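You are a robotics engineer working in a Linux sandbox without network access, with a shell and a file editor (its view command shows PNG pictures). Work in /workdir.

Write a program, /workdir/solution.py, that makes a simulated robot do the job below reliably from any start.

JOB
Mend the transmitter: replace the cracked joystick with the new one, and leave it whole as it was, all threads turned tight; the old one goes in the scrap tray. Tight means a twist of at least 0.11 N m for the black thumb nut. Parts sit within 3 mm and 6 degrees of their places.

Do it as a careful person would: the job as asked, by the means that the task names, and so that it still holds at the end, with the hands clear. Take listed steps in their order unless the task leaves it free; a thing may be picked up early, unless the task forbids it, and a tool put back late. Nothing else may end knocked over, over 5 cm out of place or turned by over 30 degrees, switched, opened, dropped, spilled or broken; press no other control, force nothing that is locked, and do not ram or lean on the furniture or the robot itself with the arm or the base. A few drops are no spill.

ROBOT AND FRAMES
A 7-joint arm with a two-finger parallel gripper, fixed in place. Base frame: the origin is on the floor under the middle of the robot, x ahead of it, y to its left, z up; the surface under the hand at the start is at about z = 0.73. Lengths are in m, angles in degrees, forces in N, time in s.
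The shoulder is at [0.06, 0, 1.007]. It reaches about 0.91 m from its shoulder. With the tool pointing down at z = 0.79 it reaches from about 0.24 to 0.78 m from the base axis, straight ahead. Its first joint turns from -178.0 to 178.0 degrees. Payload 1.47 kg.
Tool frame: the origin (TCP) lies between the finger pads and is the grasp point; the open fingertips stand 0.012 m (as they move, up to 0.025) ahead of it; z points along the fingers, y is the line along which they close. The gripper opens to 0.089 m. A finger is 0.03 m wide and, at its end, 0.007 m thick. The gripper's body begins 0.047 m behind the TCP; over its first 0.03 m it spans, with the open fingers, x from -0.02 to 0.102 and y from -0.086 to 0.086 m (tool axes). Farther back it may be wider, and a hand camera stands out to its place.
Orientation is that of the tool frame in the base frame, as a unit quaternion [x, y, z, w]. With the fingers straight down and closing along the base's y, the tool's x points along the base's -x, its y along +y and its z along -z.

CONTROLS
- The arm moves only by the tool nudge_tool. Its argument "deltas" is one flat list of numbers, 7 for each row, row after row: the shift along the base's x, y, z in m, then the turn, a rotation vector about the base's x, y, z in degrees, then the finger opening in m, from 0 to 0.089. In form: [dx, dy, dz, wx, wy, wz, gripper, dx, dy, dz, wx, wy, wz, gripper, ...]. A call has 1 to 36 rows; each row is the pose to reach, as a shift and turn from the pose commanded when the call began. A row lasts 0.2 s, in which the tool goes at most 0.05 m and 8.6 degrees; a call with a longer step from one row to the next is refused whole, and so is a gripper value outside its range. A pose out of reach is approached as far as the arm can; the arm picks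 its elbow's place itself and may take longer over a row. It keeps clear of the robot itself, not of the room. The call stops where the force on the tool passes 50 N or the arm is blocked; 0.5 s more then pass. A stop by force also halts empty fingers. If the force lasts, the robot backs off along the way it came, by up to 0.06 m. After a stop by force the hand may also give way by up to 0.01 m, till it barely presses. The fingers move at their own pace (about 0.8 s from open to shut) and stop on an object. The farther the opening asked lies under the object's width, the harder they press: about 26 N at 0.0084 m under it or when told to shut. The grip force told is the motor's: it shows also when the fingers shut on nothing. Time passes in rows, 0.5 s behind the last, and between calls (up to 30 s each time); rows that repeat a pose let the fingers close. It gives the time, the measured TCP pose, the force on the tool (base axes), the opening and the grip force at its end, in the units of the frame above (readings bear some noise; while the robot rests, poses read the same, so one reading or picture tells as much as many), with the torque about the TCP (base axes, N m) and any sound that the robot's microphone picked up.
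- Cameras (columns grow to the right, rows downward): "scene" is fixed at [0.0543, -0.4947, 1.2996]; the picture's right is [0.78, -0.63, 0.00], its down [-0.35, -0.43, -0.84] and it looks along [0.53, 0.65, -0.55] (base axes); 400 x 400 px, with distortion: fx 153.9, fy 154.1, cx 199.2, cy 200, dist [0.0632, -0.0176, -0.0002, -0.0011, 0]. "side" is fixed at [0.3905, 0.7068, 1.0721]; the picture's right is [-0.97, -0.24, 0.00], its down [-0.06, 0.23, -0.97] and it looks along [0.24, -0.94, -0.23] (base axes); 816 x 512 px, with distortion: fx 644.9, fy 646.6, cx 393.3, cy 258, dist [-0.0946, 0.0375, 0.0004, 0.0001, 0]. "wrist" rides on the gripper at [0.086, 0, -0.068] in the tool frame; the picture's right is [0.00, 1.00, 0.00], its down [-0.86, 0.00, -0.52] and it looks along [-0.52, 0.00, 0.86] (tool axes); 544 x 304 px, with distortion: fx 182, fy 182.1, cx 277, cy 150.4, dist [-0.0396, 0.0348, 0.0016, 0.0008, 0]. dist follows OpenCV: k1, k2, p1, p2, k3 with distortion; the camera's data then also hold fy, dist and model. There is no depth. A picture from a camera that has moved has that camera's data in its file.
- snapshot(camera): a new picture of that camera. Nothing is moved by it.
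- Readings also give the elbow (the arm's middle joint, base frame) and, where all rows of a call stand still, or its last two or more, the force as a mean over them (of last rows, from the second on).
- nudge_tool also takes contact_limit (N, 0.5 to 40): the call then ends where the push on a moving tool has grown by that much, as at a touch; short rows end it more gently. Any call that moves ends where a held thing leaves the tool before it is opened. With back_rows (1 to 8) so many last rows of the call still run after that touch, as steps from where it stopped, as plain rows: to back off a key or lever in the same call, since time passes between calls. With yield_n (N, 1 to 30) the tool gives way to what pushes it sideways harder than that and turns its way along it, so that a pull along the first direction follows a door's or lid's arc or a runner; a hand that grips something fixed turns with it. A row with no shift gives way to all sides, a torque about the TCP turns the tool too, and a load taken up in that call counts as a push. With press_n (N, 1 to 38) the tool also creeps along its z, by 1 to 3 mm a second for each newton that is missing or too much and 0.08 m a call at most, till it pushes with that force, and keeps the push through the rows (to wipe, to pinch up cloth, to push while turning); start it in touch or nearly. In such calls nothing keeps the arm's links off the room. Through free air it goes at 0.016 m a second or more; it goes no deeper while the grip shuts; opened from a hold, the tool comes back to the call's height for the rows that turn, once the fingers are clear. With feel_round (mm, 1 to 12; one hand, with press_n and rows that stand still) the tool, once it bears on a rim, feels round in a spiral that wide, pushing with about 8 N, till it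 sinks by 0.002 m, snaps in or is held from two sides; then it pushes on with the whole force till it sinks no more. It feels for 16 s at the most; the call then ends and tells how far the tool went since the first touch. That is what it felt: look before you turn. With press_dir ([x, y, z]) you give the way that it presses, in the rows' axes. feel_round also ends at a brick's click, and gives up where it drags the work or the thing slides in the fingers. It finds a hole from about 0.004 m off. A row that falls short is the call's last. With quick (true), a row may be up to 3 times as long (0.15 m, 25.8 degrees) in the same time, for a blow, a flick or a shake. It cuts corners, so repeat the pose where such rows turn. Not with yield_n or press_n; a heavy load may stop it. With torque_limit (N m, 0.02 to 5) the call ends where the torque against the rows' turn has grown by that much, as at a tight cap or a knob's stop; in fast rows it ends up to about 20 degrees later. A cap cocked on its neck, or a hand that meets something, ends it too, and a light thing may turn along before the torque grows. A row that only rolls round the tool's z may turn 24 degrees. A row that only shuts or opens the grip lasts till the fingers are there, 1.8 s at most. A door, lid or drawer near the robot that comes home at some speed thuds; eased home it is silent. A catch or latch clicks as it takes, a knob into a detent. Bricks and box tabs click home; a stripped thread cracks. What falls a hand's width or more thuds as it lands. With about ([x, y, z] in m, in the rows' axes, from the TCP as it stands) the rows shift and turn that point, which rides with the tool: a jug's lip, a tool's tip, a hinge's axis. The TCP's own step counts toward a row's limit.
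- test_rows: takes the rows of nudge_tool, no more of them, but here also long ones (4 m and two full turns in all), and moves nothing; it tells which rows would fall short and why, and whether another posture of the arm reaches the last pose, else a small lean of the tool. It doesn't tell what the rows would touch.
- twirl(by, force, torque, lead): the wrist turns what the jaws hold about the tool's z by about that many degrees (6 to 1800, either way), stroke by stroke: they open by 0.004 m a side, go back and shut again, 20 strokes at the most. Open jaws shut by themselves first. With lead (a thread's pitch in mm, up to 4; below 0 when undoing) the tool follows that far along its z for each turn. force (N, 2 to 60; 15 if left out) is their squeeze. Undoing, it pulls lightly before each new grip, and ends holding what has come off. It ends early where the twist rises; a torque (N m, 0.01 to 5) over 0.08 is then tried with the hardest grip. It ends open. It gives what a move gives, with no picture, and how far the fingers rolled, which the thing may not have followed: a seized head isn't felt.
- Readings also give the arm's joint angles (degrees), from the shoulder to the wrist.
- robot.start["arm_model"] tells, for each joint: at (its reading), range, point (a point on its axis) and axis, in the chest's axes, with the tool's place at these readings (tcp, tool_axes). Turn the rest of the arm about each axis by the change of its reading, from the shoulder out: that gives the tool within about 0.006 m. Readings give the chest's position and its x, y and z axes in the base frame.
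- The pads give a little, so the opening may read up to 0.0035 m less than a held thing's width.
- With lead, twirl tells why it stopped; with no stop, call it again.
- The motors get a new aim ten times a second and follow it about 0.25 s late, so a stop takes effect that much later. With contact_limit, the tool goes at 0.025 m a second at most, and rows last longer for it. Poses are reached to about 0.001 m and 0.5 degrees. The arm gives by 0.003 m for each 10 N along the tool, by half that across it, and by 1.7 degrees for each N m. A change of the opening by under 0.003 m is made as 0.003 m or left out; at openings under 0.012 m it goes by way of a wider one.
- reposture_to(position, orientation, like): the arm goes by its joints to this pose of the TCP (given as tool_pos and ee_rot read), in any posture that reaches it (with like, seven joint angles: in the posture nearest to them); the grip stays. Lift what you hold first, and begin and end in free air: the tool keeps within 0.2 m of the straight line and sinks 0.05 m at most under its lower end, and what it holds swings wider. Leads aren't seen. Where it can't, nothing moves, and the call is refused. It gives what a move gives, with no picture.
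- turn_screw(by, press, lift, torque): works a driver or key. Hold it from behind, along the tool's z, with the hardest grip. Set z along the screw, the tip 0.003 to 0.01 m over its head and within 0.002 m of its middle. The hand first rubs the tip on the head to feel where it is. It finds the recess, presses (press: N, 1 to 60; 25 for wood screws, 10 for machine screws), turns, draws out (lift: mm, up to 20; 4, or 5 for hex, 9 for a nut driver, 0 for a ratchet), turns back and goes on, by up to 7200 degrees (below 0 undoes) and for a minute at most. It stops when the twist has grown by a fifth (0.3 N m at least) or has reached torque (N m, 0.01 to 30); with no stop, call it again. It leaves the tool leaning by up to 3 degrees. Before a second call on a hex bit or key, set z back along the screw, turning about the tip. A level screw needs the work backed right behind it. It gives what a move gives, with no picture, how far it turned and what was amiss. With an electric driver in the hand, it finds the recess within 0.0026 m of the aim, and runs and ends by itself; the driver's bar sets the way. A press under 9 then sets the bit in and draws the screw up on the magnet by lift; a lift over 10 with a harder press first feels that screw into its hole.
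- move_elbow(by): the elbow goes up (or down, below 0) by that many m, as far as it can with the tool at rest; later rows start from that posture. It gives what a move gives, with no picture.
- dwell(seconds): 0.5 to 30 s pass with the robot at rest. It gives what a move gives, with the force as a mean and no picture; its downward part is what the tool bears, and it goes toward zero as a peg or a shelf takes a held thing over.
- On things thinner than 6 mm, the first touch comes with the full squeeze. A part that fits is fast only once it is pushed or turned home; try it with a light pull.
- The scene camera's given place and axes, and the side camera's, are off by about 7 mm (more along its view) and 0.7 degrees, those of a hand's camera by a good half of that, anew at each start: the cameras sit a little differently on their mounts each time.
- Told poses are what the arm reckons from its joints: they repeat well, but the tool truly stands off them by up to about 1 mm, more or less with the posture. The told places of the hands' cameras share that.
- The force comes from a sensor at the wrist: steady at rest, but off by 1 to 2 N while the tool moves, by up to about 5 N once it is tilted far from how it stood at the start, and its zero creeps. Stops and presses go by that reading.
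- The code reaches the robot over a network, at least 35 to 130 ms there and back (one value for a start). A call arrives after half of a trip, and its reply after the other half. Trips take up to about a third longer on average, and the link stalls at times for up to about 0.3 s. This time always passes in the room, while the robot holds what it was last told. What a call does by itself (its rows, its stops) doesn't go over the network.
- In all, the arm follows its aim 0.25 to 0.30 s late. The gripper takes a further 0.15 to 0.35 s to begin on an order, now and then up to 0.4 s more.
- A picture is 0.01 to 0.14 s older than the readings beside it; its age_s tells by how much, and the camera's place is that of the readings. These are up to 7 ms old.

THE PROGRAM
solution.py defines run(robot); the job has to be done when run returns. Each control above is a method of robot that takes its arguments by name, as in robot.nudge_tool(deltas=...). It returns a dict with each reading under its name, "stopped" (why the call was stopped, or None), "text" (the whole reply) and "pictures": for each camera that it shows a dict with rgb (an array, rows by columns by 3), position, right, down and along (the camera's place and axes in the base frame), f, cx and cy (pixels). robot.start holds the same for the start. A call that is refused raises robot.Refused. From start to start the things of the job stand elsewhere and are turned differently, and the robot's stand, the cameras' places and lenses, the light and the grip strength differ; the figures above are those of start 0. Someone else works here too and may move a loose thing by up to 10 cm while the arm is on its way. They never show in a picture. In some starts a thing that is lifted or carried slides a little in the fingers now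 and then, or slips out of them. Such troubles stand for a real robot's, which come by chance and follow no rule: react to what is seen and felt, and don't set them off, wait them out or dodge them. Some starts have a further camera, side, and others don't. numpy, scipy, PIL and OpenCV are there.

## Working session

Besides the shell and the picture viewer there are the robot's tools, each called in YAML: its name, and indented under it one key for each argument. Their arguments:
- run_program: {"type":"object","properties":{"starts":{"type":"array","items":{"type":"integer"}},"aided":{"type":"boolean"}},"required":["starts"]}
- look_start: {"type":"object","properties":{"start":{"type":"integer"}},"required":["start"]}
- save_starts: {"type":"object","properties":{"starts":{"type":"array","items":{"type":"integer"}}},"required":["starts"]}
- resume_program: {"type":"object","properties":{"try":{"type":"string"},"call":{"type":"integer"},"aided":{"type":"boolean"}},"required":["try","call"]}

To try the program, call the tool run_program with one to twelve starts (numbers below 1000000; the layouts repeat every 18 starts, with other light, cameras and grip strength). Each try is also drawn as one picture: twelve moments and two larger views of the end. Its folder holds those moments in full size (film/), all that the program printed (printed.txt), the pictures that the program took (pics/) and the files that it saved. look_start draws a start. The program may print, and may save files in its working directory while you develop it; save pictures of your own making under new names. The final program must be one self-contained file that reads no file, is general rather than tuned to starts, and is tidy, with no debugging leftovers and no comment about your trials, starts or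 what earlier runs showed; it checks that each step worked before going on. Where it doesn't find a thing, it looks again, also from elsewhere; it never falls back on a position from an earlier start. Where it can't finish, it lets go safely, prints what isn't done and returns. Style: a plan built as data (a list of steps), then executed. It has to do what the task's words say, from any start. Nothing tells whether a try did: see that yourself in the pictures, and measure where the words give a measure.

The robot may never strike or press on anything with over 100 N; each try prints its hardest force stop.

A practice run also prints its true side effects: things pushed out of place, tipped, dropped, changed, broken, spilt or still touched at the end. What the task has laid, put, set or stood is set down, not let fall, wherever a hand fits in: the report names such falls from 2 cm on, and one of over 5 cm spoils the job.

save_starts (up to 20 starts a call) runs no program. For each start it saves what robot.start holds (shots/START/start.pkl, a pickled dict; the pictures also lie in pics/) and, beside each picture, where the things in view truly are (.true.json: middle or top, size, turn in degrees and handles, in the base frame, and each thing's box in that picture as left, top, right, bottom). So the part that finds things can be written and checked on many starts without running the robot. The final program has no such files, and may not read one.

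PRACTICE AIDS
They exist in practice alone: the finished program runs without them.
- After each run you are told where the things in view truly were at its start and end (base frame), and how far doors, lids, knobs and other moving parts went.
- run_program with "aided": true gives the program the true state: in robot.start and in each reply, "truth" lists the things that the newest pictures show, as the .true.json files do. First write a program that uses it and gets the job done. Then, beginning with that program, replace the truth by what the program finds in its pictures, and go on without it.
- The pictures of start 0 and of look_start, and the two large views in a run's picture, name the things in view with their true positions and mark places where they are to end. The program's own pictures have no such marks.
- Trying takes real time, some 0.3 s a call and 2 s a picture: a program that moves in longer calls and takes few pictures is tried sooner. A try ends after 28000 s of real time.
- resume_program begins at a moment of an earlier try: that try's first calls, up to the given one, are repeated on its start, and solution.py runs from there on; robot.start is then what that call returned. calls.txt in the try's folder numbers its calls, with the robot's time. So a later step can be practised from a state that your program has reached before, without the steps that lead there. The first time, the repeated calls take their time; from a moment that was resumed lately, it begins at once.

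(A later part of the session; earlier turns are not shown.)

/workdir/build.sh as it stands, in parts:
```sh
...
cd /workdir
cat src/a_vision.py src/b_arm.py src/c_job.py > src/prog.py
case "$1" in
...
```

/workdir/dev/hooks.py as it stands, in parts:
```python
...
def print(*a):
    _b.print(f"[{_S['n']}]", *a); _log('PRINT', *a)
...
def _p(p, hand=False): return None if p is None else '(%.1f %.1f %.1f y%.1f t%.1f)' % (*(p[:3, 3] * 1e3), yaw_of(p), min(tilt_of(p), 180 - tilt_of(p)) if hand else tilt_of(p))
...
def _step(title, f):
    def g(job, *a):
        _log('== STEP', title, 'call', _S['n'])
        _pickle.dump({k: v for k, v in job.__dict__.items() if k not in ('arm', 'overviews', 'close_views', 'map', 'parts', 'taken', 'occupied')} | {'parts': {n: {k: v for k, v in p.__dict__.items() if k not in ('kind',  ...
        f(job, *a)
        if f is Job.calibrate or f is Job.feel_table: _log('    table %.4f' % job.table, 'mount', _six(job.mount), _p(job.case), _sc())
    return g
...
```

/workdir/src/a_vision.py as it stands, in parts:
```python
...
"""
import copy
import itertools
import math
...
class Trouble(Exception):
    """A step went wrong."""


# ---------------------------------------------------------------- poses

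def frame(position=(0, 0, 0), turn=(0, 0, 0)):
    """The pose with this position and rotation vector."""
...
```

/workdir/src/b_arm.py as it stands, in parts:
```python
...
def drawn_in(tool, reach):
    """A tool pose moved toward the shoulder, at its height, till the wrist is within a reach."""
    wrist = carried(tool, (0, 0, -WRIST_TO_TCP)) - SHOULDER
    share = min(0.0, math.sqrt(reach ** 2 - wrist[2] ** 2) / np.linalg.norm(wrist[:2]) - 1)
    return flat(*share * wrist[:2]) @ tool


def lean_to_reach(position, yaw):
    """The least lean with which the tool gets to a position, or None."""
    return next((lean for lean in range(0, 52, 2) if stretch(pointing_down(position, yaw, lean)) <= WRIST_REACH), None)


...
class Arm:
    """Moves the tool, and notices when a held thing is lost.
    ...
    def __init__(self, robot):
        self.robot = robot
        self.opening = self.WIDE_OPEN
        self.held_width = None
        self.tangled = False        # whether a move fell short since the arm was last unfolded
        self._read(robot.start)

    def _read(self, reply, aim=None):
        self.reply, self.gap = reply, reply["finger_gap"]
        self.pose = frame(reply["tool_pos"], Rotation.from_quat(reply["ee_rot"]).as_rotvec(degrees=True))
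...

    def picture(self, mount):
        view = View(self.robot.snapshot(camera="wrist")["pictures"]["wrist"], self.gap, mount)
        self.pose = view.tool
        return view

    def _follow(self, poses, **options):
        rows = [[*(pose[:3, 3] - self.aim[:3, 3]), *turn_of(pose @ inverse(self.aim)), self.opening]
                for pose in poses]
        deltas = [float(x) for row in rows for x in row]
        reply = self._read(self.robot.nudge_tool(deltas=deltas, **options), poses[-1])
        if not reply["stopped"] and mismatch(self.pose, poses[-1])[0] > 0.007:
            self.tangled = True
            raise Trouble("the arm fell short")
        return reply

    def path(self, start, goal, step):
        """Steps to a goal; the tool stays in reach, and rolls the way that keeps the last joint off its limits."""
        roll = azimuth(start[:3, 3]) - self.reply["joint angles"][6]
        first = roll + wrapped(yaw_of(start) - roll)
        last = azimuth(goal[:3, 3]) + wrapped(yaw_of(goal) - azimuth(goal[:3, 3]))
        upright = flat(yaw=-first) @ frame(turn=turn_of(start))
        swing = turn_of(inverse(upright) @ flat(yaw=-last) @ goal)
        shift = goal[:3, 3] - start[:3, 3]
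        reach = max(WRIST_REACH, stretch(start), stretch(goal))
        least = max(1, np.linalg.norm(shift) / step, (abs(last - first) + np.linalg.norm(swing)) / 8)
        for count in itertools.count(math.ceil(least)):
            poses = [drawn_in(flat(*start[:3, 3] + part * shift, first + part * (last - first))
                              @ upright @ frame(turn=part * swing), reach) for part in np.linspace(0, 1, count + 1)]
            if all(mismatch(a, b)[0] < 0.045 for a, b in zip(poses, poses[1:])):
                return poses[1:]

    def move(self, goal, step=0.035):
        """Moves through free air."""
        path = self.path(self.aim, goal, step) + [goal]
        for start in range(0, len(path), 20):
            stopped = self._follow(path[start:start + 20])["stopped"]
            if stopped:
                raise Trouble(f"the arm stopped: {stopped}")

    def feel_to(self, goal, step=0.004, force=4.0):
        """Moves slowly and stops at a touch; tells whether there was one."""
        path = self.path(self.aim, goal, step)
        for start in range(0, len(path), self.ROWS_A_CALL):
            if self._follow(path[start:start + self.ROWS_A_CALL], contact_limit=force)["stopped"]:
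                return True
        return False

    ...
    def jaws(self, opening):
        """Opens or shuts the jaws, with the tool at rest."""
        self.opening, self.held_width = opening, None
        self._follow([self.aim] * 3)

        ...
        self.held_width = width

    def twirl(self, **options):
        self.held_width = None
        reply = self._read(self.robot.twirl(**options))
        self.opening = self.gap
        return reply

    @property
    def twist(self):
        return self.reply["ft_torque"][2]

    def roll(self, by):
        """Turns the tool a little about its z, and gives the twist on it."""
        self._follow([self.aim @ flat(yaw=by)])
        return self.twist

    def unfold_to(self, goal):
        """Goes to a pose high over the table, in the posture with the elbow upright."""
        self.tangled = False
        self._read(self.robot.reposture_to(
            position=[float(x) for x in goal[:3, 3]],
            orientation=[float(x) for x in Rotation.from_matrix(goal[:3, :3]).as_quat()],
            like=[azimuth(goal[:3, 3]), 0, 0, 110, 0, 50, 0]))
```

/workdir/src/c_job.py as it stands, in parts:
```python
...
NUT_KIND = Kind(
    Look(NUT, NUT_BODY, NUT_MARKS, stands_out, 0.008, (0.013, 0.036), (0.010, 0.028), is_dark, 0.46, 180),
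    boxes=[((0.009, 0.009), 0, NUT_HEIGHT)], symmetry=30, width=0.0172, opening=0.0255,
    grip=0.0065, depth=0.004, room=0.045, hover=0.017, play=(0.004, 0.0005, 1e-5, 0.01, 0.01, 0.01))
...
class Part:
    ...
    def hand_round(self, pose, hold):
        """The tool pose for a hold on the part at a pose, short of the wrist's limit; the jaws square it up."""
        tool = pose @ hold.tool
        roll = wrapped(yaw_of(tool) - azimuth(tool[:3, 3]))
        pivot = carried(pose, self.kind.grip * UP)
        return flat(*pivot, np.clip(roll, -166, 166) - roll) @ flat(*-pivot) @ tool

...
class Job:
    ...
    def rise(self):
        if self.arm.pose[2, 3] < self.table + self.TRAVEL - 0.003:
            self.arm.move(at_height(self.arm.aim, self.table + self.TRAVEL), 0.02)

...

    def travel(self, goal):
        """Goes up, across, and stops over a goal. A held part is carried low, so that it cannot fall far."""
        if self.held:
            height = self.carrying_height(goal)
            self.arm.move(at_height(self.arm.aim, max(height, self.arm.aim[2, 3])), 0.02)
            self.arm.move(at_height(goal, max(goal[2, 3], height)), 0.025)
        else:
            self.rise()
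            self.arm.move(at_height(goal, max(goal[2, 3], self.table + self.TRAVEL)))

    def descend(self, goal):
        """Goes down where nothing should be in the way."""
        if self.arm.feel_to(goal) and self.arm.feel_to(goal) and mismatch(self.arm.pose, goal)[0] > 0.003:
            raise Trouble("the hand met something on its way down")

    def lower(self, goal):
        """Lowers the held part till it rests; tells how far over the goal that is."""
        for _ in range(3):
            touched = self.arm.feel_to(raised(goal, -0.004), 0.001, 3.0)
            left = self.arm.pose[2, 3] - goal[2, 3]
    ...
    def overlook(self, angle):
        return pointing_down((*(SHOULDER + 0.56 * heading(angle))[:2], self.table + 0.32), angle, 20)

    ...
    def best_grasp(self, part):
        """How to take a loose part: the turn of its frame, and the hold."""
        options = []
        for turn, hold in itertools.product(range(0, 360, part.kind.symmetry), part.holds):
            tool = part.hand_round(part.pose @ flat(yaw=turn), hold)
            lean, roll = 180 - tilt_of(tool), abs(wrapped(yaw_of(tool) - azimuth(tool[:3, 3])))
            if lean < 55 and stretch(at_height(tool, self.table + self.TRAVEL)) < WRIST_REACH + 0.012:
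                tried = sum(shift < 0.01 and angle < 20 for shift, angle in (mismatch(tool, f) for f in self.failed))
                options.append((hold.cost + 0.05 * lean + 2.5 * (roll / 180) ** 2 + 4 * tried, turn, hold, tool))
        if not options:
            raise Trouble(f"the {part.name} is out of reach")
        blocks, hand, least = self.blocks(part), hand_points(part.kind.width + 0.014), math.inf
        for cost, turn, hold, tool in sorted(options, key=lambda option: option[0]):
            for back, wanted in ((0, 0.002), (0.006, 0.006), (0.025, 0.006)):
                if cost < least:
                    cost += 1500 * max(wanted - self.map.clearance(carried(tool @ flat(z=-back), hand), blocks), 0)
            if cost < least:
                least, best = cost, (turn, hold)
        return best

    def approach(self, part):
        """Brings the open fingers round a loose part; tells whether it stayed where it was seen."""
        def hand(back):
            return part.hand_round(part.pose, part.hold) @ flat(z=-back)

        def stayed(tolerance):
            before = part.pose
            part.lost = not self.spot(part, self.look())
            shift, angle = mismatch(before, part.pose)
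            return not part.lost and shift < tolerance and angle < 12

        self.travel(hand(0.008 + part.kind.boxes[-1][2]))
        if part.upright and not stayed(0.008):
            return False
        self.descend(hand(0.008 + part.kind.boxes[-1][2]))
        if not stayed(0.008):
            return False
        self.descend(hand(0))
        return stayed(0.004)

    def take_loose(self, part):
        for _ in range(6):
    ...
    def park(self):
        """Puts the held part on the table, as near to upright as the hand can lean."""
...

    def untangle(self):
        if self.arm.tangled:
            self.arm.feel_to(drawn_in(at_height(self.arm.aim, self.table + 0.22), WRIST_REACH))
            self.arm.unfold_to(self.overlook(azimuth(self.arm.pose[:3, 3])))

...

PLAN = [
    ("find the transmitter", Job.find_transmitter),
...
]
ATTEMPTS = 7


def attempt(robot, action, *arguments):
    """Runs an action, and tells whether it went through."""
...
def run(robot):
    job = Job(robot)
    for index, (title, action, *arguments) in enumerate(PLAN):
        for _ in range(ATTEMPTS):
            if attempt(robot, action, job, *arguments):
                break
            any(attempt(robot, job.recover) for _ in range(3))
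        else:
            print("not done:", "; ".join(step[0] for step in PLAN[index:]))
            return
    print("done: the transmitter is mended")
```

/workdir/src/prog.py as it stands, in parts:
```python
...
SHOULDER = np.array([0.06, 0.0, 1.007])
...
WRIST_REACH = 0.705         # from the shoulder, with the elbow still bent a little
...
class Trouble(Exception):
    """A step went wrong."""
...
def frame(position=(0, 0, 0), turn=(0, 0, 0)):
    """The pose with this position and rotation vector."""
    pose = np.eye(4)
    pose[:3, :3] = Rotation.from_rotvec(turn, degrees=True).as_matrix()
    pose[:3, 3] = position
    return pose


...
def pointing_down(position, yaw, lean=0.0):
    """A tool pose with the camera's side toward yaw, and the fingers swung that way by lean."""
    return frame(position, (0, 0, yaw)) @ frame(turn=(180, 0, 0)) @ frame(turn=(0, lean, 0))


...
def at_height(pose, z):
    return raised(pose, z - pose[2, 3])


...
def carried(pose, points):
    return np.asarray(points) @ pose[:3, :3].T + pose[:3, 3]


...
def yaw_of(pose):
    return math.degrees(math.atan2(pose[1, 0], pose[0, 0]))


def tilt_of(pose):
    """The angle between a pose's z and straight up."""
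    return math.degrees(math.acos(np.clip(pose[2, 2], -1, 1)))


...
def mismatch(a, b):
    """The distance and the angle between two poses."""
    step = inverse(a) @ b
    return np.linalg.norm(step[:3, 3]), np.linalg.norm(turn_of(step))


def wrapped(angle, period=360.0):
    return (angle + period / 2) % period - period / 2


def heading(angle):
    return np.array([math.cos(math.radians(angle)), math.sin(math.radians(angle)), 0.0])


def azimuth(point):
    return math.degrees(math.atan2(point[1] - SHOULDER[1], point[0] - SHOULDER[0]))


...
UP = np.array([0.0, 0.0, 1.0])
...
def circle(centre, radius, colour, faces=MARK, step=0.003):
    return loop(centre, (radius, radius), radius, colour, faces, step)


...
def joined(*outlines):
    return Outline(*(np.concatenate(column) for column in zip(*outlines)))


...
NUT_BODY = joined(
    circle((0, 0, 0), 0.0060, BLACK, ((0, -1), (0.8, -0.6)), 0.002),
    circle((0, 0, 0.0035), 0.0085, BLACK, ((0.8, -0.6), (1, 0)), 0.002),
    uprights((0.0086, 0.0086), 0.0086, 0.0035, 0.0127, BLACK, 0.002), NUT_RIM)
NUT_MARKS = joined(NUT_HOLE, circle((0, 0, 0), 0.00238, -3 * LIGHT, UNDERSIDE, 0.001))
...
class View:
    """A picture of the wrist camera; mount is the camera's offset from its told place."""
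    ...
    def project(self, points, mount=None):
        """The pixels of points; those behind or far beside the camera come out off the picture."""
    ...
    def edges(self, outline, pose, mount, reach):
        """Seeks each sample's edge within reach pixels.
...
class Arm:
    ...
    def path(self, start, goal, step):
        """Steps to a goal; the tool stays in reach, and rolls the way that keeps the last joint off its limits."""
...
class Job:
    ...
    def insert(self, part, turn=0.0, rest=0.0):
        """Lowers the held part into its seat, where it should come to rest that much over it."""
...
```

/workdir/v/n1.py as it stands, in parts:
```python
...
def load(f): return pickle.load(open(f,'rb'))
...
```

```bash
cd /workdir; grep -n -B1 "spot ('left nut', np.False_" runs/026_start7/log.txt | grep snap | cut -c1-20 | head; ls v; sed -n 125,330p src/a_vision.py
```

```text
base.py
cmp.sh
d1.py
d2.py
d3.py
d4.py
d5.py
dims.pkl
e1.py
e2.py
e3.py
e4.py
eng.py
f.sh
fitdims.py
n1.py
n2.py
n3.py
o1.py
o2.py
show.sh
sum.py
t1.py
t2.py
t3.py
t4.py
t5.py
# An edge shows where just one of them is turned to the camera.
MARK = ((0, 1), (0, 0))
UNDERSIDE = ((0, -1), (0, 0))
RIM = ((0, 1), (1, 0))
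FOOT = ((0, -1), (1, 0))
UP = np.array([0.0, 0.0, 1.0])

Outline = namedtuple("Outline", "points normals tangents colours faces")


def loop(centre, half, radius, colour, faces=MARK, step=0.003):
    """Samples along a level rectangle with rounded corners."""
    core, rows = np.array(half) - radius, []
    for quarter in range(4):
        normal, along = heading(90 * quarter)[:2], heading(90 * quarter + 90)[:2]
        count = int(2 * core[1 - quarter % 2] / step)
        for i in range(count):
            rows.append([*(normal + along * (2 * i + 1 - count) / count) * core, *normal])
        count = math.ceil(radius * math.pi / 2 / step)
        for i in range(count):
            rows.append([*(normal + along) * core, *heading(90 * (quarter + (i + 0.5) / count))[:2]])
    rows, level = np.array(rows), np.zeros(len(rows))
    outward = np.c_[rows[:, 2:], level]
    points = np.c_[rows[:, :2], level] + radius * outward + centre
    normals = np.stack([out * outward + up * UP for out, up in faces], 1)
    return Outline(points, normals.sum(1) / math.sqrt(2) if any(faces[1]) else outward, np.cross(UP, outward),
                   np.tile(colour, (len(rows), 1)), normals)


def circle(centre, radius, colour, faces=MARK, step=0.003):
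    return loop(centre, (radius, radius), radius, colour, faces, step)


def uprights(half, radius, low, high, colour, step):
    """Samples along the upright edges of a box; a rounded corner counts as four of them."""
    spread = 22.5 if radius else 90
    samples = [(np.sign(heading(angle)) * (half[0] - radius, half[1] - radius, 0) + radius * heading(angle) + z * UP,
                heading(angle), UP, colour, (heading(angle - spread / 2), heading(angle + spread / 2)))
               for angle in np.arange(spread / 2, 360, spread) for z in np.arange(low + step / 2, high, step)]
    return Outline(*(np.array(column) for column in zip(*samples)))


def joined(*outlines):
    return Outline(*(np.concatenate(column) for column in zip(*outlines)))


def solid(half, radius, low, high, colour, step):
    """The edges of a box that can show against what lies behind it."""
    return joined(loop((0, 0, low), half, radius, colour, FOOT, step), uprights(half, radius, low, high, colour, step),
                  loop((0, 0, high), half, radius, colour, RIM, step))


CASE = joined(
    loop((-0.0568, 0, 0), (0.0187, 0.0376), 0, -LIGHT),
    loop((-0.0568, 0, 0.0006), (0.0147, 0.0332), 0, LIGHT),
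    *(loop((x, y, 0), (0.00435, 0.0098), 0.00435, -LIGHT)
      for x in (-0.0478, -0.0628) for y in (-0.05985, 0.05985)),
    loop((-0.0219, 0, -0.00115), (0.0677, 0.09265), 0.0167, LIGHT, RIM, 0.005))
TRAY = joined(
    loop((0, 0, 0.024), (0.055, 0.065), 0, RED, RIM, 0.005),
    loop((0, 0, 0), (0.055, 0.065), 0, RED, FOOT, 0.005))

PLATE_FACE = joined(
    loop((0, 0, 0.0121), (0.0284, 0.0879), 0.0088, ORANGE, RIM),
    *(circle((0, y, 0.0129), 0.0192, -ORANGE) for y in (-POCKET_Y, POCKET_Y)))
CASE_AND_PLATE = joined(CASE, PLATE_FACE)
PLATE = joined(
    PLATE_FACE, *(circle((0, y, 0.0129), 0.0023, -ORANGE, step=0.0012) for y in (-STUD_Y, STUD_Y)))
PLATE_BODY = solid((0.0284, 0.0879), 0.0088, 0.0005, 0.0121, ORANGE, 0.009)
PLATE_MARKS = joined(
    PLATE, loop((0, 0, 0.0305), (0.0122, 0.004), 0.003, -ORANGE, step=0.001),
    *(circle((0, y, 0), 0.0192, -ORANGE, UNDERSIDE) for y in (-POCKET_Y, POCKET_Y)))

NUT_HOLE = circle((0, 0, NUT_HEIGHT), 0.00238, -3 * LIGHT, step=0.001)
NUT_RIM = circle((0, 0, 0.0127), 0.00833, BLACK, RIM, 0.0015)
NUT = joined(NUT_HOLE, NUT_RIM)
NUT_BODY = joined(
    circle((0, 0, 0), 0.0060, BLACK, ((0, -1), (0.8, -0.6)), 0.002),
    circle((0, 0, 0.0035), 0.0085, BLACK, ((0.8, -0.6), (1, 0)), 0.002),
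    uprights((0.0086, 0.0086), 0.0086, 0.0035, 0.0127, BLACK, 0.002), NUT_RIM)
NUT_MARKS = joined(NUT_HOLE, circle((0, 0, 0), 0.00238, -3 * LIGHT, UNDERSIDE, 0.001))


def joystick_face(colour):
    return joined(
        circle((0, 0, 0.0288), 0.0130, -colour, step=0.002),
        circle((0, 0, 0.0288), 0.0186, colour, step=0.003),
        circle((0, 0, 0.0556), 0.0045, colour, RIM, 0.0015),
        *(circle((x, y, 0.0264), 0.0021, LIGHT, step=0.0012)
          for x in (-0.0184, 0.0184) for y in (-0.0184, 0.0184)))


def joystick_body(colour, stick_colour):
    return joined(solid((0.023, 0.023), 0, 0, 0.026, colour, 0.004),
                  solid((0.0045, 0.0045), 0.0045, 0.043, 0.0556, stick_colour, 0.004))


# ---------------------------------------------------------------- pictures

Fit = namedtuple("Fit", "pose score mount samples")

CAMERA_IN_TOOL = frame(CAMERA_AT, (0, -CAMERA_PITCH, 0)) @ flat(yaw=90)


def shown(outline, eye):
    """Which samples show from a place, or from each of several, given in the outline's frame."""
    first, second = (eye @ face.T > np.sum(face * outline.points, 1) for face in outline.faces.transpose(1, 0, 2))
    return first != second


class View:
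    """A picture of the wrist camera; mount is the camera's offset from its told place."""

    def __init__(self, picture, gap, mount):
        self.rgb = np.asarray(picture["rgb"], np.float32)
        self.told = np.eye(4)
        axes = np.array([picture["right"], picture["down"], picture["along"]]).T
        self.told[:3, :3] = Rotation.from_matrix(axes).as_matrix()
        self.told[:3, 3] = picture["position"]
        self.tool = self.told @ inverse(CAMERA_IN_TOOL)
        self.mount = mount
        self.focal = np.array([picture["f"], picture.get("fy", picture["f"])])
        self.centre = np.array([picture["cx"], picture["cy"]])
        self.distortion = picture.get("dist", (0, 0, 0, 0, 0))
        self.clear = np.zeros(self.rgb.shape[:2], np.uint8)
        self.clear[3:-3, 3:-3] = 1
        self._hide_hand(gap)

    def project(self, points, mount=None):
        """The pixels of points; those behind or far beside the camera come out off the picture."""
        local = carried(inverse(self.told @ (self.mount if mount is None else mount)), points)
        depth = np.maximum(local[..., 2], 1e-3)
        x, y = (np.clip(local[..., i] / depth, -3, 3) for i in (0, 1))
        k1, k2, p1, p2, k3 = self.distortion
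        r2 = x * x + y * y
        gain = 1 + r2 * (k1 + r2 * (k2 + r2 * k3))
        bent = np.stack([x * gain + 2 * p1 * x * y + p2 * (r2 + 2 * x * x),
                         y * gain + 2 * p2 * x * y + p1 * (r2 + 2 * y * y)], -1)
        return np.where(local[..., 2:] > 1e-3, bent * self.focal + self.centre, -1e3)

    def _hide_hand(self, gap):
        inner, tip = gap / 2, fingertip(gap) + 0.0005
        pad = [(inner, tip), (inner + 0.008, tip), (inner, tip - 0.04), (inner + 0.012, tip - 0.04)]
        links = [(inner, tip - 0.045), (inner + 0.018, tip - 0.036), (0.056, -0.047), (0.01, -0.05)]
        palm = [(0, -0.046), (0.07, -0.046), (0, -0.055), (0.07, -0.055)]
        for side in (-1, 1):
            for section, front in ((pad, 0.0155), (links, 0.0155), (palm, 0.022)):
                self._hide(carried(self.tool, [(x, side * y, z) for y, z in section for x in (-0.0155, front)]))

    def _hide(self, points):
        pixels = self.project(points)
        pixels = pixels[pixels[:, 0] != -1e3].round().astype(np.int32)
        if len(pixels):
            cv2.fillConvexPoly(self.clear, cv2.convexHull(pixels), 0)

    def without(self, blocks):
        """This view with the pixels on and just round some boxes left out of account."""
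        view = copy.copy(self)
        view.clear = self.clear.copy()
        for block in blocks:
            view._hide(block._replace(half=np.add(block.half, 0.002)).points(0.03))
        return view

    @staticmethod
    def _sample(image, pixels, how):
        grid = np.clip(pixels, -1e3, 1e4).astype(np.float32).reshape(len(pixels), -1, 2)
        return cv2.remap(image, grid, None, how).reshape(pixels.shape[:-1] + image.shape[2:])

    def in_sight(self, pixels):
        return self._sample(self.clear, pixels, cv2.INTER_NEAREST) > 0

    def colours(self, points, image=None):
        """The colours at points, or an image's values there, and which of the points are in sight."""
        pixels = self.project(points)
        return self._sample(self.rgb if image is None else image, pixels, cv2.INTER_LINEAR), self.in_sight(pixels)

    def edges(self, outline, pose, mount, reach):
        """Seeks each sample's edge within reach pixels.

        Gives the samples in sight, their edges' pixels and normals, and which edges are real.
        """
        points, normals = carried(pose, outline.points), outline.normals @ pose[:3, :3].T
        pixels = self.project(points, mount)
        seen = shown(outline, carried(inverse(pose), self.told[:3, 3])) & self.in_sight(pixels)
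        if not seen.any():
            return outline.points[seen], pixels[seen], pixels[seen], seen[seen]
        points, normals, pixels = points[seen], normals[seen], pixels[seen]
        along = self.project(points + 1e-4 * outline.tangents[seen] @ pose[:3, :3].T, mount) - pixels
        along /= np.linalg.norm(along, axis=1, keepdims=True) + 1e-12
        across = along[:, ::-1] * (-1, 1)
        outward = self.project(points + 1e-4 * normals, mount) - pixels
        across *= np.sign(np.sum(across * outward, 1, keepdims=True))

        steps = np.arange(-reach - 2, reach + 2.1, 0.5)
        middle = pixels[:, None] + steps[:, None] * across[:, None]
        strip = sum(self._sample(self.rgb, middle + k * along[:, None], cv2.INTER_CUBIC)
                    for k in (-0.8, 0, 0.8)) / 3
        value = np.einsum("ijk,ik->ij", strip, outline.colours[seen])
        fall = value[:, :-3] + 0.5 * (value[:, 1:-2] - value[:, 2:-1]) - value[:, 3:]
        steps = steps[1:-2] + 0.25
        peaks = (fall[:, 1:-1] >= fall[:, :-2]) & (fall[:, 1:-1] > fall[:, 2:]) & (fall[:, 1:-1] > 12)
        merit = peaks * fall[:, 1:-1] * np.exp(-0.5 * (steps[1:-1] / reach) ** 2)
        best, row = np.argmax(merit, 1), np.arange(len(merit))
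        before, peak, after = (fall[row, best + k] for k in range(3))
        offset = steps[best + 1] + 0.25 * (before - after) / np.minimum(before - 2 * peak + after, -1e-6)
        return outline.points[seen], pixels + offset[:, None] * across, across, peaks[row, best]
```

```bash
cd /workdir; sed -n 330,480p src/a_vision.py; grep -B1 "spot ('left nut', False\|spot ('left nut', np.False_" runs/026_start7/log.txt | grep snap | cut -c1-12 | head; cat v/base.py | head -40
```

```text
        return outline.points[seen], pixels + offset[:, None] * across, across, peaks[row, best]


def fit(views, outline, guess, slack, reaches=(5, 3, 2, 2), mount_slack=None):
    """Fits an outline's pose, and with mount_slack the camera's mount too.

    slack holds the likely errors of the guess: shifts along its axes, then turns about them.
    The score is the share of the samples in sight that lie on an edge.
    """
    scale = np.array([*slack, *(mount_slack or ())], float)

    def unpack(x):
        x, mount = x * scale, views[0].mount
        return guess @ frame(x[:3], x[3:6]), mount @ frame(x[6:9], x[9:]) if mount_slack else mount

    def errors(x, found):
        pose, mount = unpack(x)
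        return np.concatenate([np.sum((view.project(carried(pose, points), mount) - pixels) * across, 1)[real]
                               for view, (points, pixels, across, real) in zip(views, found)])

    x = np.zeros(len(scale))
    for reach in reaches:
        found = [view.edges(outline, *unpack(x), reach) for view in views]
        in_sight = sum(len(points) for points, *_ in found)
        if in_sight < min(0.2 * len(outline.points), 40):
            return Fit(guess, 0.0, views[0].mount, 0)
        for _ in range(3):
            error = errors(x, found)
            slopes = np.stack([errors(x + step, found) - error for step in 1e-3 * np.eye(len(x))], 1) / 1e-3
            weight = 1 / (1 + (error / (0.1 * reach ** 2)) ** 2) / (0.25 * reach) ** 2
            x -= np.linalg.solve(slopes.T @ (slopes * weight[:, None]) + np.eye(len(x)),
                                 slopes.T @ (error * weight) + x)
    pose, mount = unpack(x)
    return Fit(pose, np.sum(np.abs(errors(x, found)) < 0.8) / in_sight, mount, in_sight)


def best_of(fits):
    return max(fits, key=lambda found: found.score, default=Fit(None, 0.0, None, 0))


# ---------------------------------------------------------------- blobs of colour

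def hue_mask(low, high, saturation):
    def mask(rgb):
        hsv = cv2.cvtColor(rgb / 255, cv2.COLOR_RGB2HSV)
        return ((hsv[..., 0] - low) % 360 < (high - low) % 360) & (hsv[..., 1] > saturation) & (hsv[..., 2] > 0.12)
    return mask


is_orange = hue_mask(9, 36, 0.55)
is_red = hue_mask(335, 9, 0.4)
is_teal = hue_mask(155, 192, 0.5)
is_tan = hue_mask(12, 60, 0.15)


def is_dark(rgb):
    value = rgb.max(-1)
    return np.clip((0.8 - value / np.median(value)) / 0.3, 0, 1)


def either(*masks):
    return lambda rgb: np.max([mask(rgb) for mask in masks], 0)


def stands_out(rgb):
    """Small patches that are darker than what lies round them."""
    grey = cv2.blur(rgb.mean(-1), (3, 3))
    return grey < 0.72 * cv2.morphologyEx(grey, cv2.MORPH_CLOSE, np.ones((45, 45), np.uint8))


def grid_of(pose, half, cell):
    """Points that cover a rectangle round a pose."""
    x, y = np.meshgrid(*(np.arange(-size, size + cell / 2, cell) for size in half))
    return carried(pose, np.stack([x, y, 0 * x], -1))


def blobs(view, mask_of, z, length, width):
    """The patches of a colour at height z whose length and width lie in these ranges.

    Each is given as a pose with y along its length.
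    """
    drop = view.told[2, 3] - z
    cell = drop / 250
    points = grid_of(flat(*view.told[:2, 3], z), (1.5 * drop, 1.5 * drop), cell)
    rgb, seen = view.colours(points)
    mask = cv2.morphologyEx((mask_of(rgb) & seen).astype(np.uint8), cv2.MORPH_CLOSE, np.ones((3, 3), np.uint8))
    poses = []
    for contour in cv2.findContours(mask, cv2.RETR_EXTERNAL, cv2.CHAIN_APPROX_SIMPLE)[0]:
        centre, size, angle = cv2.minAreaRect(contour)
        if length[0] < max(size) * cell < length[1] and width[0] < min(size) * cell < width[1]:
            poses.append(flat(*points[0, 0, :2] + cell * np.array(centre), z, angle + 90 * (size[0] > size[1])))
    return poses


# ---------------------------------------------------------------- parts that lie any way up

def soft_masks(views, mask_of):
    return [cv2.GaussianBlur(mask_of(view.rgb).astype(np.float32), (0, 0), 1.0) for view in views]


def coloured(views, mask_of, points):
    """Those points of a grid that have a colour in most of the views that show them."""
    values, seen = np.array([view.colours(points, mask) for view, mask
                             in zip(views, soft_masks(views, mask_of))]).swapaxes(0, 1)
    return points[(values * seen).sum(0) > 0.55 * np.maximum(seen.sum(0), 2)]


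def darkening(views, earlier, points):
    """For each point of a grid, how many views show it darker than earlier ones from the same places did."""
    votes = 0
    for view, before in zip(views, earlier):
        now, seen = view.colours(points, view.rgb.mean(-1))
        then, _ = before.colours(points, cv2.erode(before.rgb.mean(-1), np.ones((3, 3), np.uint8)))
        votes += seen * np.clip((0.85 - (now + 5) / (then + 5)) / 0.25, 0, 1)
    return votes


def likely_poses(views, body, mask_of, seeds, anchor):
    """A random search for the poses in which a body just fills a mask in all views, best first.

    It starts with the body's anchor point on the seeds, turned every way, and stays near them.
    """
    masks, random = soft_masks(views, mask_of), np.random.default_rng(0)
    size = np.linalg.norm(body.points - anchor, axis=1).mean()
    inside, outside = (body.points - anchor + way * 0.002 * body.normals for way in (-1, 1))

    def likeness(turns, places):
        axes, total, count = turns.inv().as_matrix(), 0, 0
        for view, mask in zip(views, masks):
            showing = shown(body, turns.inv().apply(view.told[:3, 3] - places) + anchor)
            (within, seen), (beside, _) = (view.colours(side @ axes + places[:, None], mask) for side in (inside, outside))
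            total += np.sum((within - 0.6 * beside) * (showing & seen), 1)
            count += np.sum(showing * (0.3 + 0.7 * seen), 1)
        return total / count

    turns, places = Rotation.random(8000, random), random.choice(seeds, 8000)
    scores, origins = likeness(turns, places), places
    for count, reach in zip(np.geomspace(1000, 24, 10).astype(int), np.geomspace(1, 0.15, 10)):
        best = np.argsort(-scores)[:count]
        turns, places, scores, origins = turns[best], places[best], scores[best], origins[best]
        for _ in range(12):
            steps = reach * random.normal(size=(count, 6)) * random.random((count, 6)) ** 2
            new_turns = turns * Rotation.from_rotvec(0.8 * steps[:, :3])
            new_places = places + turns.apply(0.6 * size * steps[:, 3:])
            new_scores = likeness(new_turns, new_places) - (np.linalg.norm(new_places - origins, axis=1) > size)
            better = (new_scores > scores)[:, None]
            turns = Rotation.from_quat(np.where(better, new_turns.as_quat(), turns.as_quat()))
            places, scores = np.where(better, new_places, places), np.maximum(new_scores, scores)
    return [frame(places[i], turns[i].as_rotvec(degrees=True)) @ frame(-anchor) for i in np.argsort(-scores)]
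105 snap new
142 snap new
179 snap new
216 snap new
253 snap new
290 snap new
327 snap new
748 snap new
import pickle,math,numpy as np,cv2
from scipy.spatial.transform import Rotation as Rot
from scipy.optimize import least_squares
def load(f): return pickle.load(open(f,'rb'))
class View:
    def __init__(s,pic):
        s.img=pic['rgb'].astype(np.float32)
        s.R=Rot.from_matrix(np.array([pic['right'],pic['down'],pic['along']]).T).as_matrix(); s.p=np.array(pic['position'],float)
        s.f=np.array([pic['f'],pic.get('fy',pic['f'])]); s.c=np.array([pic['cx'],pic['cy']]); s.d=np.array(pic['dist'])
    def pose(s,m):
        return s.R@Rot.from_rotvec(m[3:6]).as_matrix(), s.p+s.R@m[:3]
    def proj(s,P,m=np.zeros(6)):
        R,p=s.pose(m); q=(P-p)@R
        x,y=q[...,0]/q[...,2],q[...,1]/q[...,2]; r2=x*x+y*y; k1,k2,p1,p2,k3=s.d
        g=1+r2*(k1+r2*(k2+r2*k3))
        f=s.f*(1+m[6]) if len(m)>6 else s.f
        c=s.c+m[7:9] if len(m)>7 else s.c
        return np.stack([x*g+2*p1*x*y+p2*(r2+2*x*x),y*g+p1*(r2+2*y*y)+2*p2*x*y],-1)*f+c
    def ortho(s,c,yaw,z,ur,vr,res,m=np.zeros(6)):
        u=np.array([math.cos(yaw),math.sin(yaw),0]);v=np.array([-u[1],u[0],0])
        U,V=np.meshgrid(np.arange(ur[0],ur[1]+1e-9,res),np.arange(vr[1],vr[0]-1e-9,-res))
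        P=np.array([c[0],c[1],z])+U[...,None]*u+V[...,None]*v
        q=s.proj(P,m).astype(np.float32)
        return cv2.remap(s.img,q[...,0],q[...,1],cv2.INTER_CUBIC)
def grid(im,ur,vr,res,step=0.01):
    im=np.clip(im,0,255).astype(np.uint8)[...,::-1].copy()
    for u in np.arange(math.ceil(ur[0]/step),ur[1]/step)*step:
        x=int(round((u-ur[0])/res)); cv2.line(im,(x,0),(x,8),(0,255,255),1); cv2.putText(im,'%d'%round(u*1000),(x-10,22),0,0.35,(0,255,255))
        for v in np.arange(math.ceil(vr[0]/step),vr[1]/step)*step: cv2.circle(im,(x,int(round((vr[1]-v)/res))),1,(0,255,255),-1)
    for v in np.arange(math.ceil(vr[0]/step),vr[1]/step)*step:
        y=int(round((vr[1]-v)/res)); cv2.putText(im,'%d'%round(v*1000),(2,y+4),0,0.35,(0,255,255))
    return im
```

```bash
cd /workdir; cat > v/q1.py <<'E'
import sys,pickle; sys.path.insert(0,'src')
from prog import *
import cv2
out=[]
for n,pose in ((105,None),(142,None),(290,None),(327,None)):
    d=pickle.load(open('runs/026_start7/p%03d.pkl'%n,'rb'))
    v=View(d['pic'],d['gap'],d['mount'])
    P=frame((0.6277,0.2127,0.7432),(180,0,0))
    o=joined(NUT_BODY,NUT_MARKS)
    pts,pix,ac,real=v.edges(o,P,v.mount,3)
    c=v.project(P[:3,3][None])[0].astype(int)
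    im=np.clip(v.rgb*1.3,0,255).astype(np.uint8)[...,::-1]
    S=4; x0,y0=c[0]-45,c[1]-35
    im=cv2.resize(im[y0:y0+80,x0:x0+90],None,fx=S,fy=S,interpolation=cv2.INTER_CUBIC)
    for p,r in zip(v.project(carried(P,pts)),real):
        cv2.circle(im,tuple(((p-(x0,y0)+.5)*S).astype(int)),1,(0,255,0) if r else (0,0,255),-1)
    out.append(im); print(n,len(pts),real.sum())
cv2.imwrite('v/q1.png',np.hstack(out))
E
python v/q1.py
```

```text
105 54 17
142 55 20
290 56 18
327 57 32
```

View /workdir/v/q1.png

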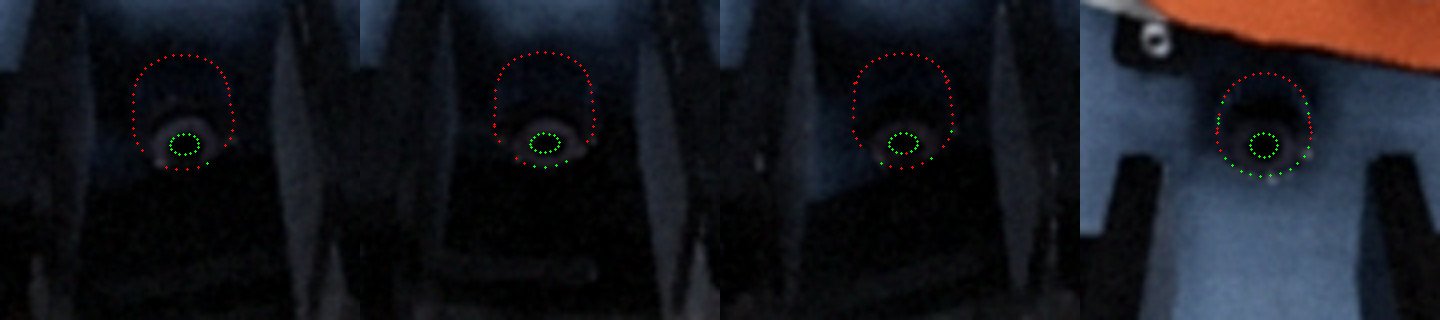

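```bash
cd /workdir; cp -r src src_v3; python - <<'E'
import re
def sub(f, a, b, n=1):
    s=open(f).read(); assert s.count(a)==n, (f, a, s.count(a)); open(f,'w').write(s.replace(a,b))
B='src/b_arm.py'; C='src/c_job.py'
sub(B, '''def lean_to_reach(position, yaw):''', '''def lean_of(tool):
    return 180 - tilt_of(tool)


def roll_of(tool):
    """How far the camera's side of the tool is turned from facing away from the shoulder."""
    return wrapped(yaw_of(tool) - azimuth(tool[:3, 3]))


def straightened(tool):
    return drawn_in(pointing_down(tool[:3, 3], yaw_of(tool)), WRIST_REACH - 0.02)


def lean_to_reach(position, yaw):''')
sub(B, '''        if not reply["stopped"] and mismatch(self.pose, poses[-1])[0] > 0.007:''',
       '''        if not reply["stopped"] and np.any(np.greater(mismatch(self.pose, poses[-1]), (0.007, 8))):''')
sub(B, '''        last = azimuth(goal[:3, 3]) + wrapped(yaw_of(goal) - azimuth(goal[:3, 3]))''', '''        last = azimuth(goal[:3, 3]) + roll_of(goal)''')
sub(B, '''    def picture(self, mount):''', '''    @property
    def askew(self):
        """Whether the upper arm has drifted far round, as it does over many moves."""
        return abs(self.reply["joint angles"][2]) > 55

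    def picture(self, mount):''')
sub(B, '''        self.tangled = False
        self._read(self.robot.reposture_to(
            position=[float(x) for x in goal[:3, 3]],
            orientation=[float(x) for x in Rotation.from_matrix(goal[:3, :3]).as_quat()],
            like=[azimuth(goal[:3, 3]), 0, 0, 110, 0, 50, 0]))''', '''        reply = self.robot.reposture_to(
            position=[float(x) for x in goal[:3, 3]],
            orientation=[float(x) for x in Rotation.from_matrix(goal[:3, :3]).as_quat()],
            like=[azimuth(goal[:3, 3]), 0, 0, 110, 0, 50, 0])
        self.tangled = False
        self._read(reply)''')
sub(C, '''        roll = wrapped(yaw_of(tool) - azimuth(tool[:3, 3]))
        pivot = carried(pose, self.kind.grip * UP)
''', '''        roll, pivot = roll_of(tool), carried(pose, self.kind.grip * UP)
''')
sub(C, '''            lean, roll = 180 - tilt_of(tool), abs(wrapped(yaw_of(tool) - azimuth(tool[:3, 3])))
''', '''            lean, roll = lean_of(tool), roll_of(tool)
''')
sub(C, '''    def travel(self, goal):
        """Goes up, across, and stops over a goal. A held part is carried low, so that it cannot fall far."""
''', '''    def travel(self, goal):
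        """Goes to a pose over a goal. A hand that leans far stands upright to roll, or its wrist would flip."""
        if self.arm.askew and not self.held:
            self.rise()
            self.unfold()
        if lean_of(self.arm.aim) + lean_of(goal) > 55 and abs(roll_of(goal) - roll_of(self.arm.aim)) > 45:
            self.cross(straightened(self.arm.aim))
            self.cross(straightened(goal))
        self.cross(goal)

    def unfold(self):
        if self.arm.pose[2, 3] < self.table + self.TRAVEL - 0.01:
            raise Trouble("the hand is too low for the arm to unfold")
        self.arm.move(straightened(at_height(self.arm.aim, max(self.arm.aim[2, 3], self.table + 0.22))))
        self.arm.unfold_to(self.overlook(azimuth(self.arm.pose[:3, 3])))

    def cross(self, goal):
        """Goes up, across, and stops over a goal. A held part is carried low, so that it cannot fall far."""
''')
E
cat > dev/x5.py <<'E'

# ======== experiment: flip the wrist and get out again ========
def _flip(job, r, az):
    arm = job.arm
    p = (*(SHOULDER + r * heading(az))[:2], job.table + 0.2)
    def tr(name, f, *a):
        try: f(*a); res = 'ok'
        except Exception as e: res = str(e)[:50]
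        print(name, res, [round(x) for x in arm.reply['joint angles']], _p(arm.pose, True))
    tr('start', arm.move, pointing_down(p, az + 160))
    tr('flip', arm.move, pointing_down(p, az - 90, 70))
    tr('straight', arm.move, straightened(arm.aim))
    tr('unfold', arm.unfold_to, job.overlook(az))
    if abs(arm.reply['joint angles'][4]) > 60:
        tr('roll0', arm.move, pointing_down(p, az))
        tr('unfold', arm.unfold_to, job.overlook(az))
    if abs(arm.reply['joint angles'][4]) > 60:
        tr('lean', arm.move, job.overlook(az))
        tr('unfold', arm.unfold_to, job.overlook(az))
def _staged(job, r, az, side):
    arm = job.arm
    p = (*(SHOULDER + r * heading(az))[:2], job.table + 0.14)
    job.travel(pointing_down(p, az - 160 * side))
    job.travel(pointing_down(p, az + 90 * side, 70)); print('staged', [round(x) for x in arm.reply['joint angles']])
    job.travel(pointing_down(p, az - 90 * side, 70)); print('staged', [round(x) for x in arm.reply['joint angles']])
PLAN = PLAN[:1] + [('s', _step('s', _staged), .55, -25, -1), ('s', _step('s', _staged), .40, -25, 1), ('flip', _step('flip', _flip), .55, -25), ('flip', _step('flip', _flip), .43, -20)]
ATTEMPTS = 1
E
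./build.sh; cat src/prog.py dev/hooks.py dev/x5.py > solution.py
```

```text
(no output)
```

run_program:
  starts: [2]
  aided: true

```text
start 2: the program ran to its end; ended at 119 s after 41 calls; force stops 0; side effects: none; picture: runs/027_start2/film.png
truly, at the start (base frame, m): new joystick middle [0.765, -0.304, 0.758], turned -97.0 degrees; joystick middle [0.583, -0.439, 0.782], turned -135.0 degrees; orange face plate middle [0.609, -0.412, 0.785], turned -135.0 degrees; black thumb nut middle [0.662, -0.359, 0.789], turned -135.0 degrees; black thumb nut middle [0.556, -0.465, 0.789], turned -135.0 degrees; cracked joystick middle [0.636, -0.385, 0.782], turned -135.0 degrees; scrap tray inside top [0.353, -0.549, 0.733], turned -145.0 degrees; grey transmitter middle [0.605, -0.407, 0.765], turned -135.0 degrees; scrap tray middle [0.353, -0.549, 0.742], turned -145.0 degrees
truly, at the end (base frame, m): new joystick middle [0.765, -0.304, 0.758], turned -97.0 degrees; joystick middle [0.583, -0.439, 0.782], turned -135.0 degrees; orange face plate middle [0.609, -0.412, 0.785], turned -135.0 degrees; black thumb nut middle [0.662, -0.359, 0.789], turned -135.0 degrees; black thumb nut middle [0.556, -0.465, 0.789], turned -135.0 degrees; cracked joystick middle [0.636, -0.385, 0.782], turned -135.0 degrees; scrap tray inside top [0.353, -0.549, 0.733], turned -145.0 degrees; grey transmitter middle [0.605, -0.407, 0.765], turned -135.0 degrees
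[10] staged [26, 50, -38, 92, -38, 77, 127]
[14] staged [-63, 45, 20, 90, 49, 84, -133]
[22] staged [-25, 27, -33, 122, 63, 99, -156]
[26] staged [8, 23, -3, 123, -54, 88, 151]
[29] start ok [95, -64, -86, 96, -63, 90, -122] (558.8 -232.5 929.8 y134.7 t0.2)
[32] flip ok [145, -48, -131, 89, -84, 117, 139] (558.6 -232.5 930.3 y-114.9 t70.0)
[33] straight ok [96, -48, -99, 98, -48, 78, 120] (558.9 -232.9 930.3 y-115.1 t0.4)
[34] unfold ok [-17, 0, -8, 110, 0, 50, 0] (566.9 -237.1 1049.7 y-25.0 t20.1)
[36] start ok [-15, -5, -5, 129, -1, 56, -160] (464.4 -147.1 930.2 y139.9 t0.2)
[39] flip ok [-139, -64, 124, 85, 162, -74, -65] (464.2 -146.9 930.3 y-109.8 t69.9)
[40] straight the arm fell short [-173, -26, 155, 93, 176, -64, -84] (463.8 -146.4 930.2 y-110.1 t13.6)
[41] unfold ok [-30, 1, 10, 109, 0, 50, 0] (586.1 -192.0 1049.9 y-20.0 t20.1)
[41] done: the transmitter is mended
```

```bash
cd /workdir; python - <<'E'
def sub(f, a, b, n=1):
    s=open(f).read(); assert s.count(a)==n, (f, a, s.count(a)); open(f,'w').write(s.replace(a,b))
A='src/a_vision.py'; B='src/b_arm.py'; C='src/c_job.py'
sub(A, 'import copy\n', 'import contextlib\nimport copy\n')
sub(A, '''    """A step went wrong."""
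''', '''    """A step went wrong."""


class FellShort(Trouble):
    """The arm's joints did not let it get to a pose."""
''')
sub(B, '(0.007, 8))):', '(0.007, 4))):')
sub(B, 'raise Trouble("the arm fell short")', 'raise FellShort("the arm fell short")')
s=open(C).read()
a=s.index('    def unfold(self):'); b=s.index('    def cross(self, goal):')
s=s[:a]+s[b:]
a=s.index('    def descend(self, goal):')
s=s[:a]+'''    def unfold(self):
        """Goes high and upright, as far as the joints let it, and from there into the arm's usual posture."""
        with contextlib.suppress(FellShort):
            self.arm.feel_to(drawn_in(at_height(self.arm.aim, self.table + 0.22), WRIST_REACH))
        if self.arm.pose[2, 3] < self.table + 0.1:
            raise Trouble("the hand is too low for the arm to unfold")
        with contextlib.suppress(FellShort):
            self.arm.move(straightened(at_height(self.arm.aim, self.table + 0.22)))
        self.arm.unfold_to(self.overlook(azimuth(self.arm.pose[:3, 3])))

'''+s[a:]
a=s.index('    def untangle(self):'); b=s.index('PLAN = [')
s=s[:a]+'''    # ------------------------------------------------------------ after trouble

    def untangle(self):
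        if self.arm.tangled:
            self.unfold()

    def put_by(self):
        if self.held:
            self.untangle()
            self.park()

    def let_down(self):
        """Lowers a part that found no place onto whatever lies under it."""
        if self.held:
            self.arm.feel_to(at_height(self.arm.aim, self.table), 0.003)

    def empty_hand(self):
        if self.taken:
            part, self.taken = self.taken, None
            part.pose, part.lost = self.arm.pose @ part.in_hand, not part.seated
        self.arm.jaws(min(max(self.arm.opening, self.arm.gap + 0.008), Arm.WIDE_OPEN))
        self.rise()


'''+s[b:]
open(C,'w').write(s)
sub(C, '''ATTEMPTS = 7
''', '''ATTEMPTS = 7
# These leave the hand empty and high, with whatever it held set down; each does nothing where there is no need.
RECOVERY = [Job.put_by, Job.put_by, Job.put_by, Job.let_down, Job.empty_hand, Job.untangle]
''')
sub(C, '''            any(attempt(robot, job.recover) for _ in range(3))
''', '''            for remedy in RECOVERY:
                attempt(robot, remedy, job)
''')
sub(C, '''        if self.arm.askew and not self.held:
            self.rise()
            self.unfold()
''', '''        if self.arm.askew and not self.held:
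            self.unfold()
''')
sub(C, '''        self.descend(hand(0))
        return stayed(0.004)
''', '''        self.descend(hand(0))
        too_dark = part.kind is NUT_KIND and not part.upright       # in the shadow of the fingers
        return too_dark or stayed(0.004)
''')
E
v/show.sh 026_start7 640 770 | grep -v "snap\|carrying\|free_place" | sed 's/ F \[[^]]*\] Tz [-0-9.e]*//' | grep -i "STOP\|PRINT\|best_grasp" | cut -c1-150 | head -24; grep -m3 "arm was blocked" runs/026_start7/calls.txt | cut -c1-400
```

```text
    best_grasp ('left nut', 270, 'lean', 0, 'ends 0', 'cost 0.0', '(399.4 200.6 757.8 y30.5 t0.0)', 'clr 2.9')
PRINT DEV DROP at -37 61
PRINT trouble: dropped
    best_grasp ('left nut', 180, 'lean', 70, 'ends 10', 'cost 5.5', '(564.2 147.8 798.9 y-177.9 t4.2)', 'clr 2.7')
705 nudge {3.0} t1478 (444.0 259.8 767.9 y-60.0 t69.5) g 0.0168  STOP stopped in row 7: the arm was blocked (forearm on something outside); th
706 nudge {3.0} t1480 (444.7 261.1 767.7 y-60.0 t69.5) g 0.0168  STOP stopped in row 5: the arm was blocked (forearm on something outside); the
707 nudge {3.0} t1482 (445.5 262.7 767.1 y-62.1 t69.2) g 0.0168  STOP stopped in row 8: the arm was blocked; the commanded pose is now the meas
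PRINT trouble: the left nut came to rest on something
712 nudge {4.0} t1494 (397.8 206.9 814.0 y127.1 t69.7) g 0.0168  STOP stopped in row 9: the arm was blocked (forearm on something outside); the
713 nudge {4.0} t1495 (400.6 206.7 801.3 y128.7 t69.2) g 0.0168  STOP stopped in row 7: the arm was blocked (forearm on something outside); th
PRINT trouble: the hand met something on its way down
717 nudge {4.0} t1500 (400.9 208.0 802.9 y126.8 t69.4) g 0.0168  STOP stopped in row 9: the arm was blocked (forearm on something outside); th
718 nudge {4.0} t1502 (405.6 208.3 801.8 y128.3 t68.8) g 0.0168  STOP stopped in row 4: the arm was blocked (forearm on something outside); the
PRINT trouble: the hand met something on its way down
722 nudge {4.0} t1508 (397.3 206.1 814.7 y126.0 t69.5) g 0.0168  STOP stopped in row 8: the arm was blocked (forearm on something outside); the
723 nudge {4.0} t1510 (396.2 205.3 811.6 y127.4 t68.9) g 0.0168  STOP stopped in row 7: the arm was blocked (forearm on something outside); th
PRINT trouble: the hand met something on its way down
727 nudge {4.0} t1516 (396.6 206.5 813.9 y127.0 t69.5) g 0.0168  STOP stopped in row 9: the arm was blocked (forearm on something outside); the
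728 nudge {4.0} t1518 (395.7 201.4 810.3 y127.9 t68.9) g 0.0168  STOP stopped in row 7: the arm was blocked (forearm on something outside); th
PRINT trouble: the hand met something on its way down
732 nudge {4.0} t1524 (396.9 206.9 813.3 y126.8 t69.4) g 0.0168  STOP stopped in row 9: the arm was blocked (forearm on something outside); the 
733 nudge {4.0} t1527 (395.1 201.2 810.5 y127.5 t69.2) g 0.0168  STOP stopped in row 7: the arm was blocked (forearm on something outside); the
PRINT trouble: the hand met something on its way down
737 nudge {4.0} t1532 (396.5 206.2 813.6 y126.3 t69.4) g 0.0168  STOP stopped in row 9: the arm was blocked (forearm on something outside); th
```

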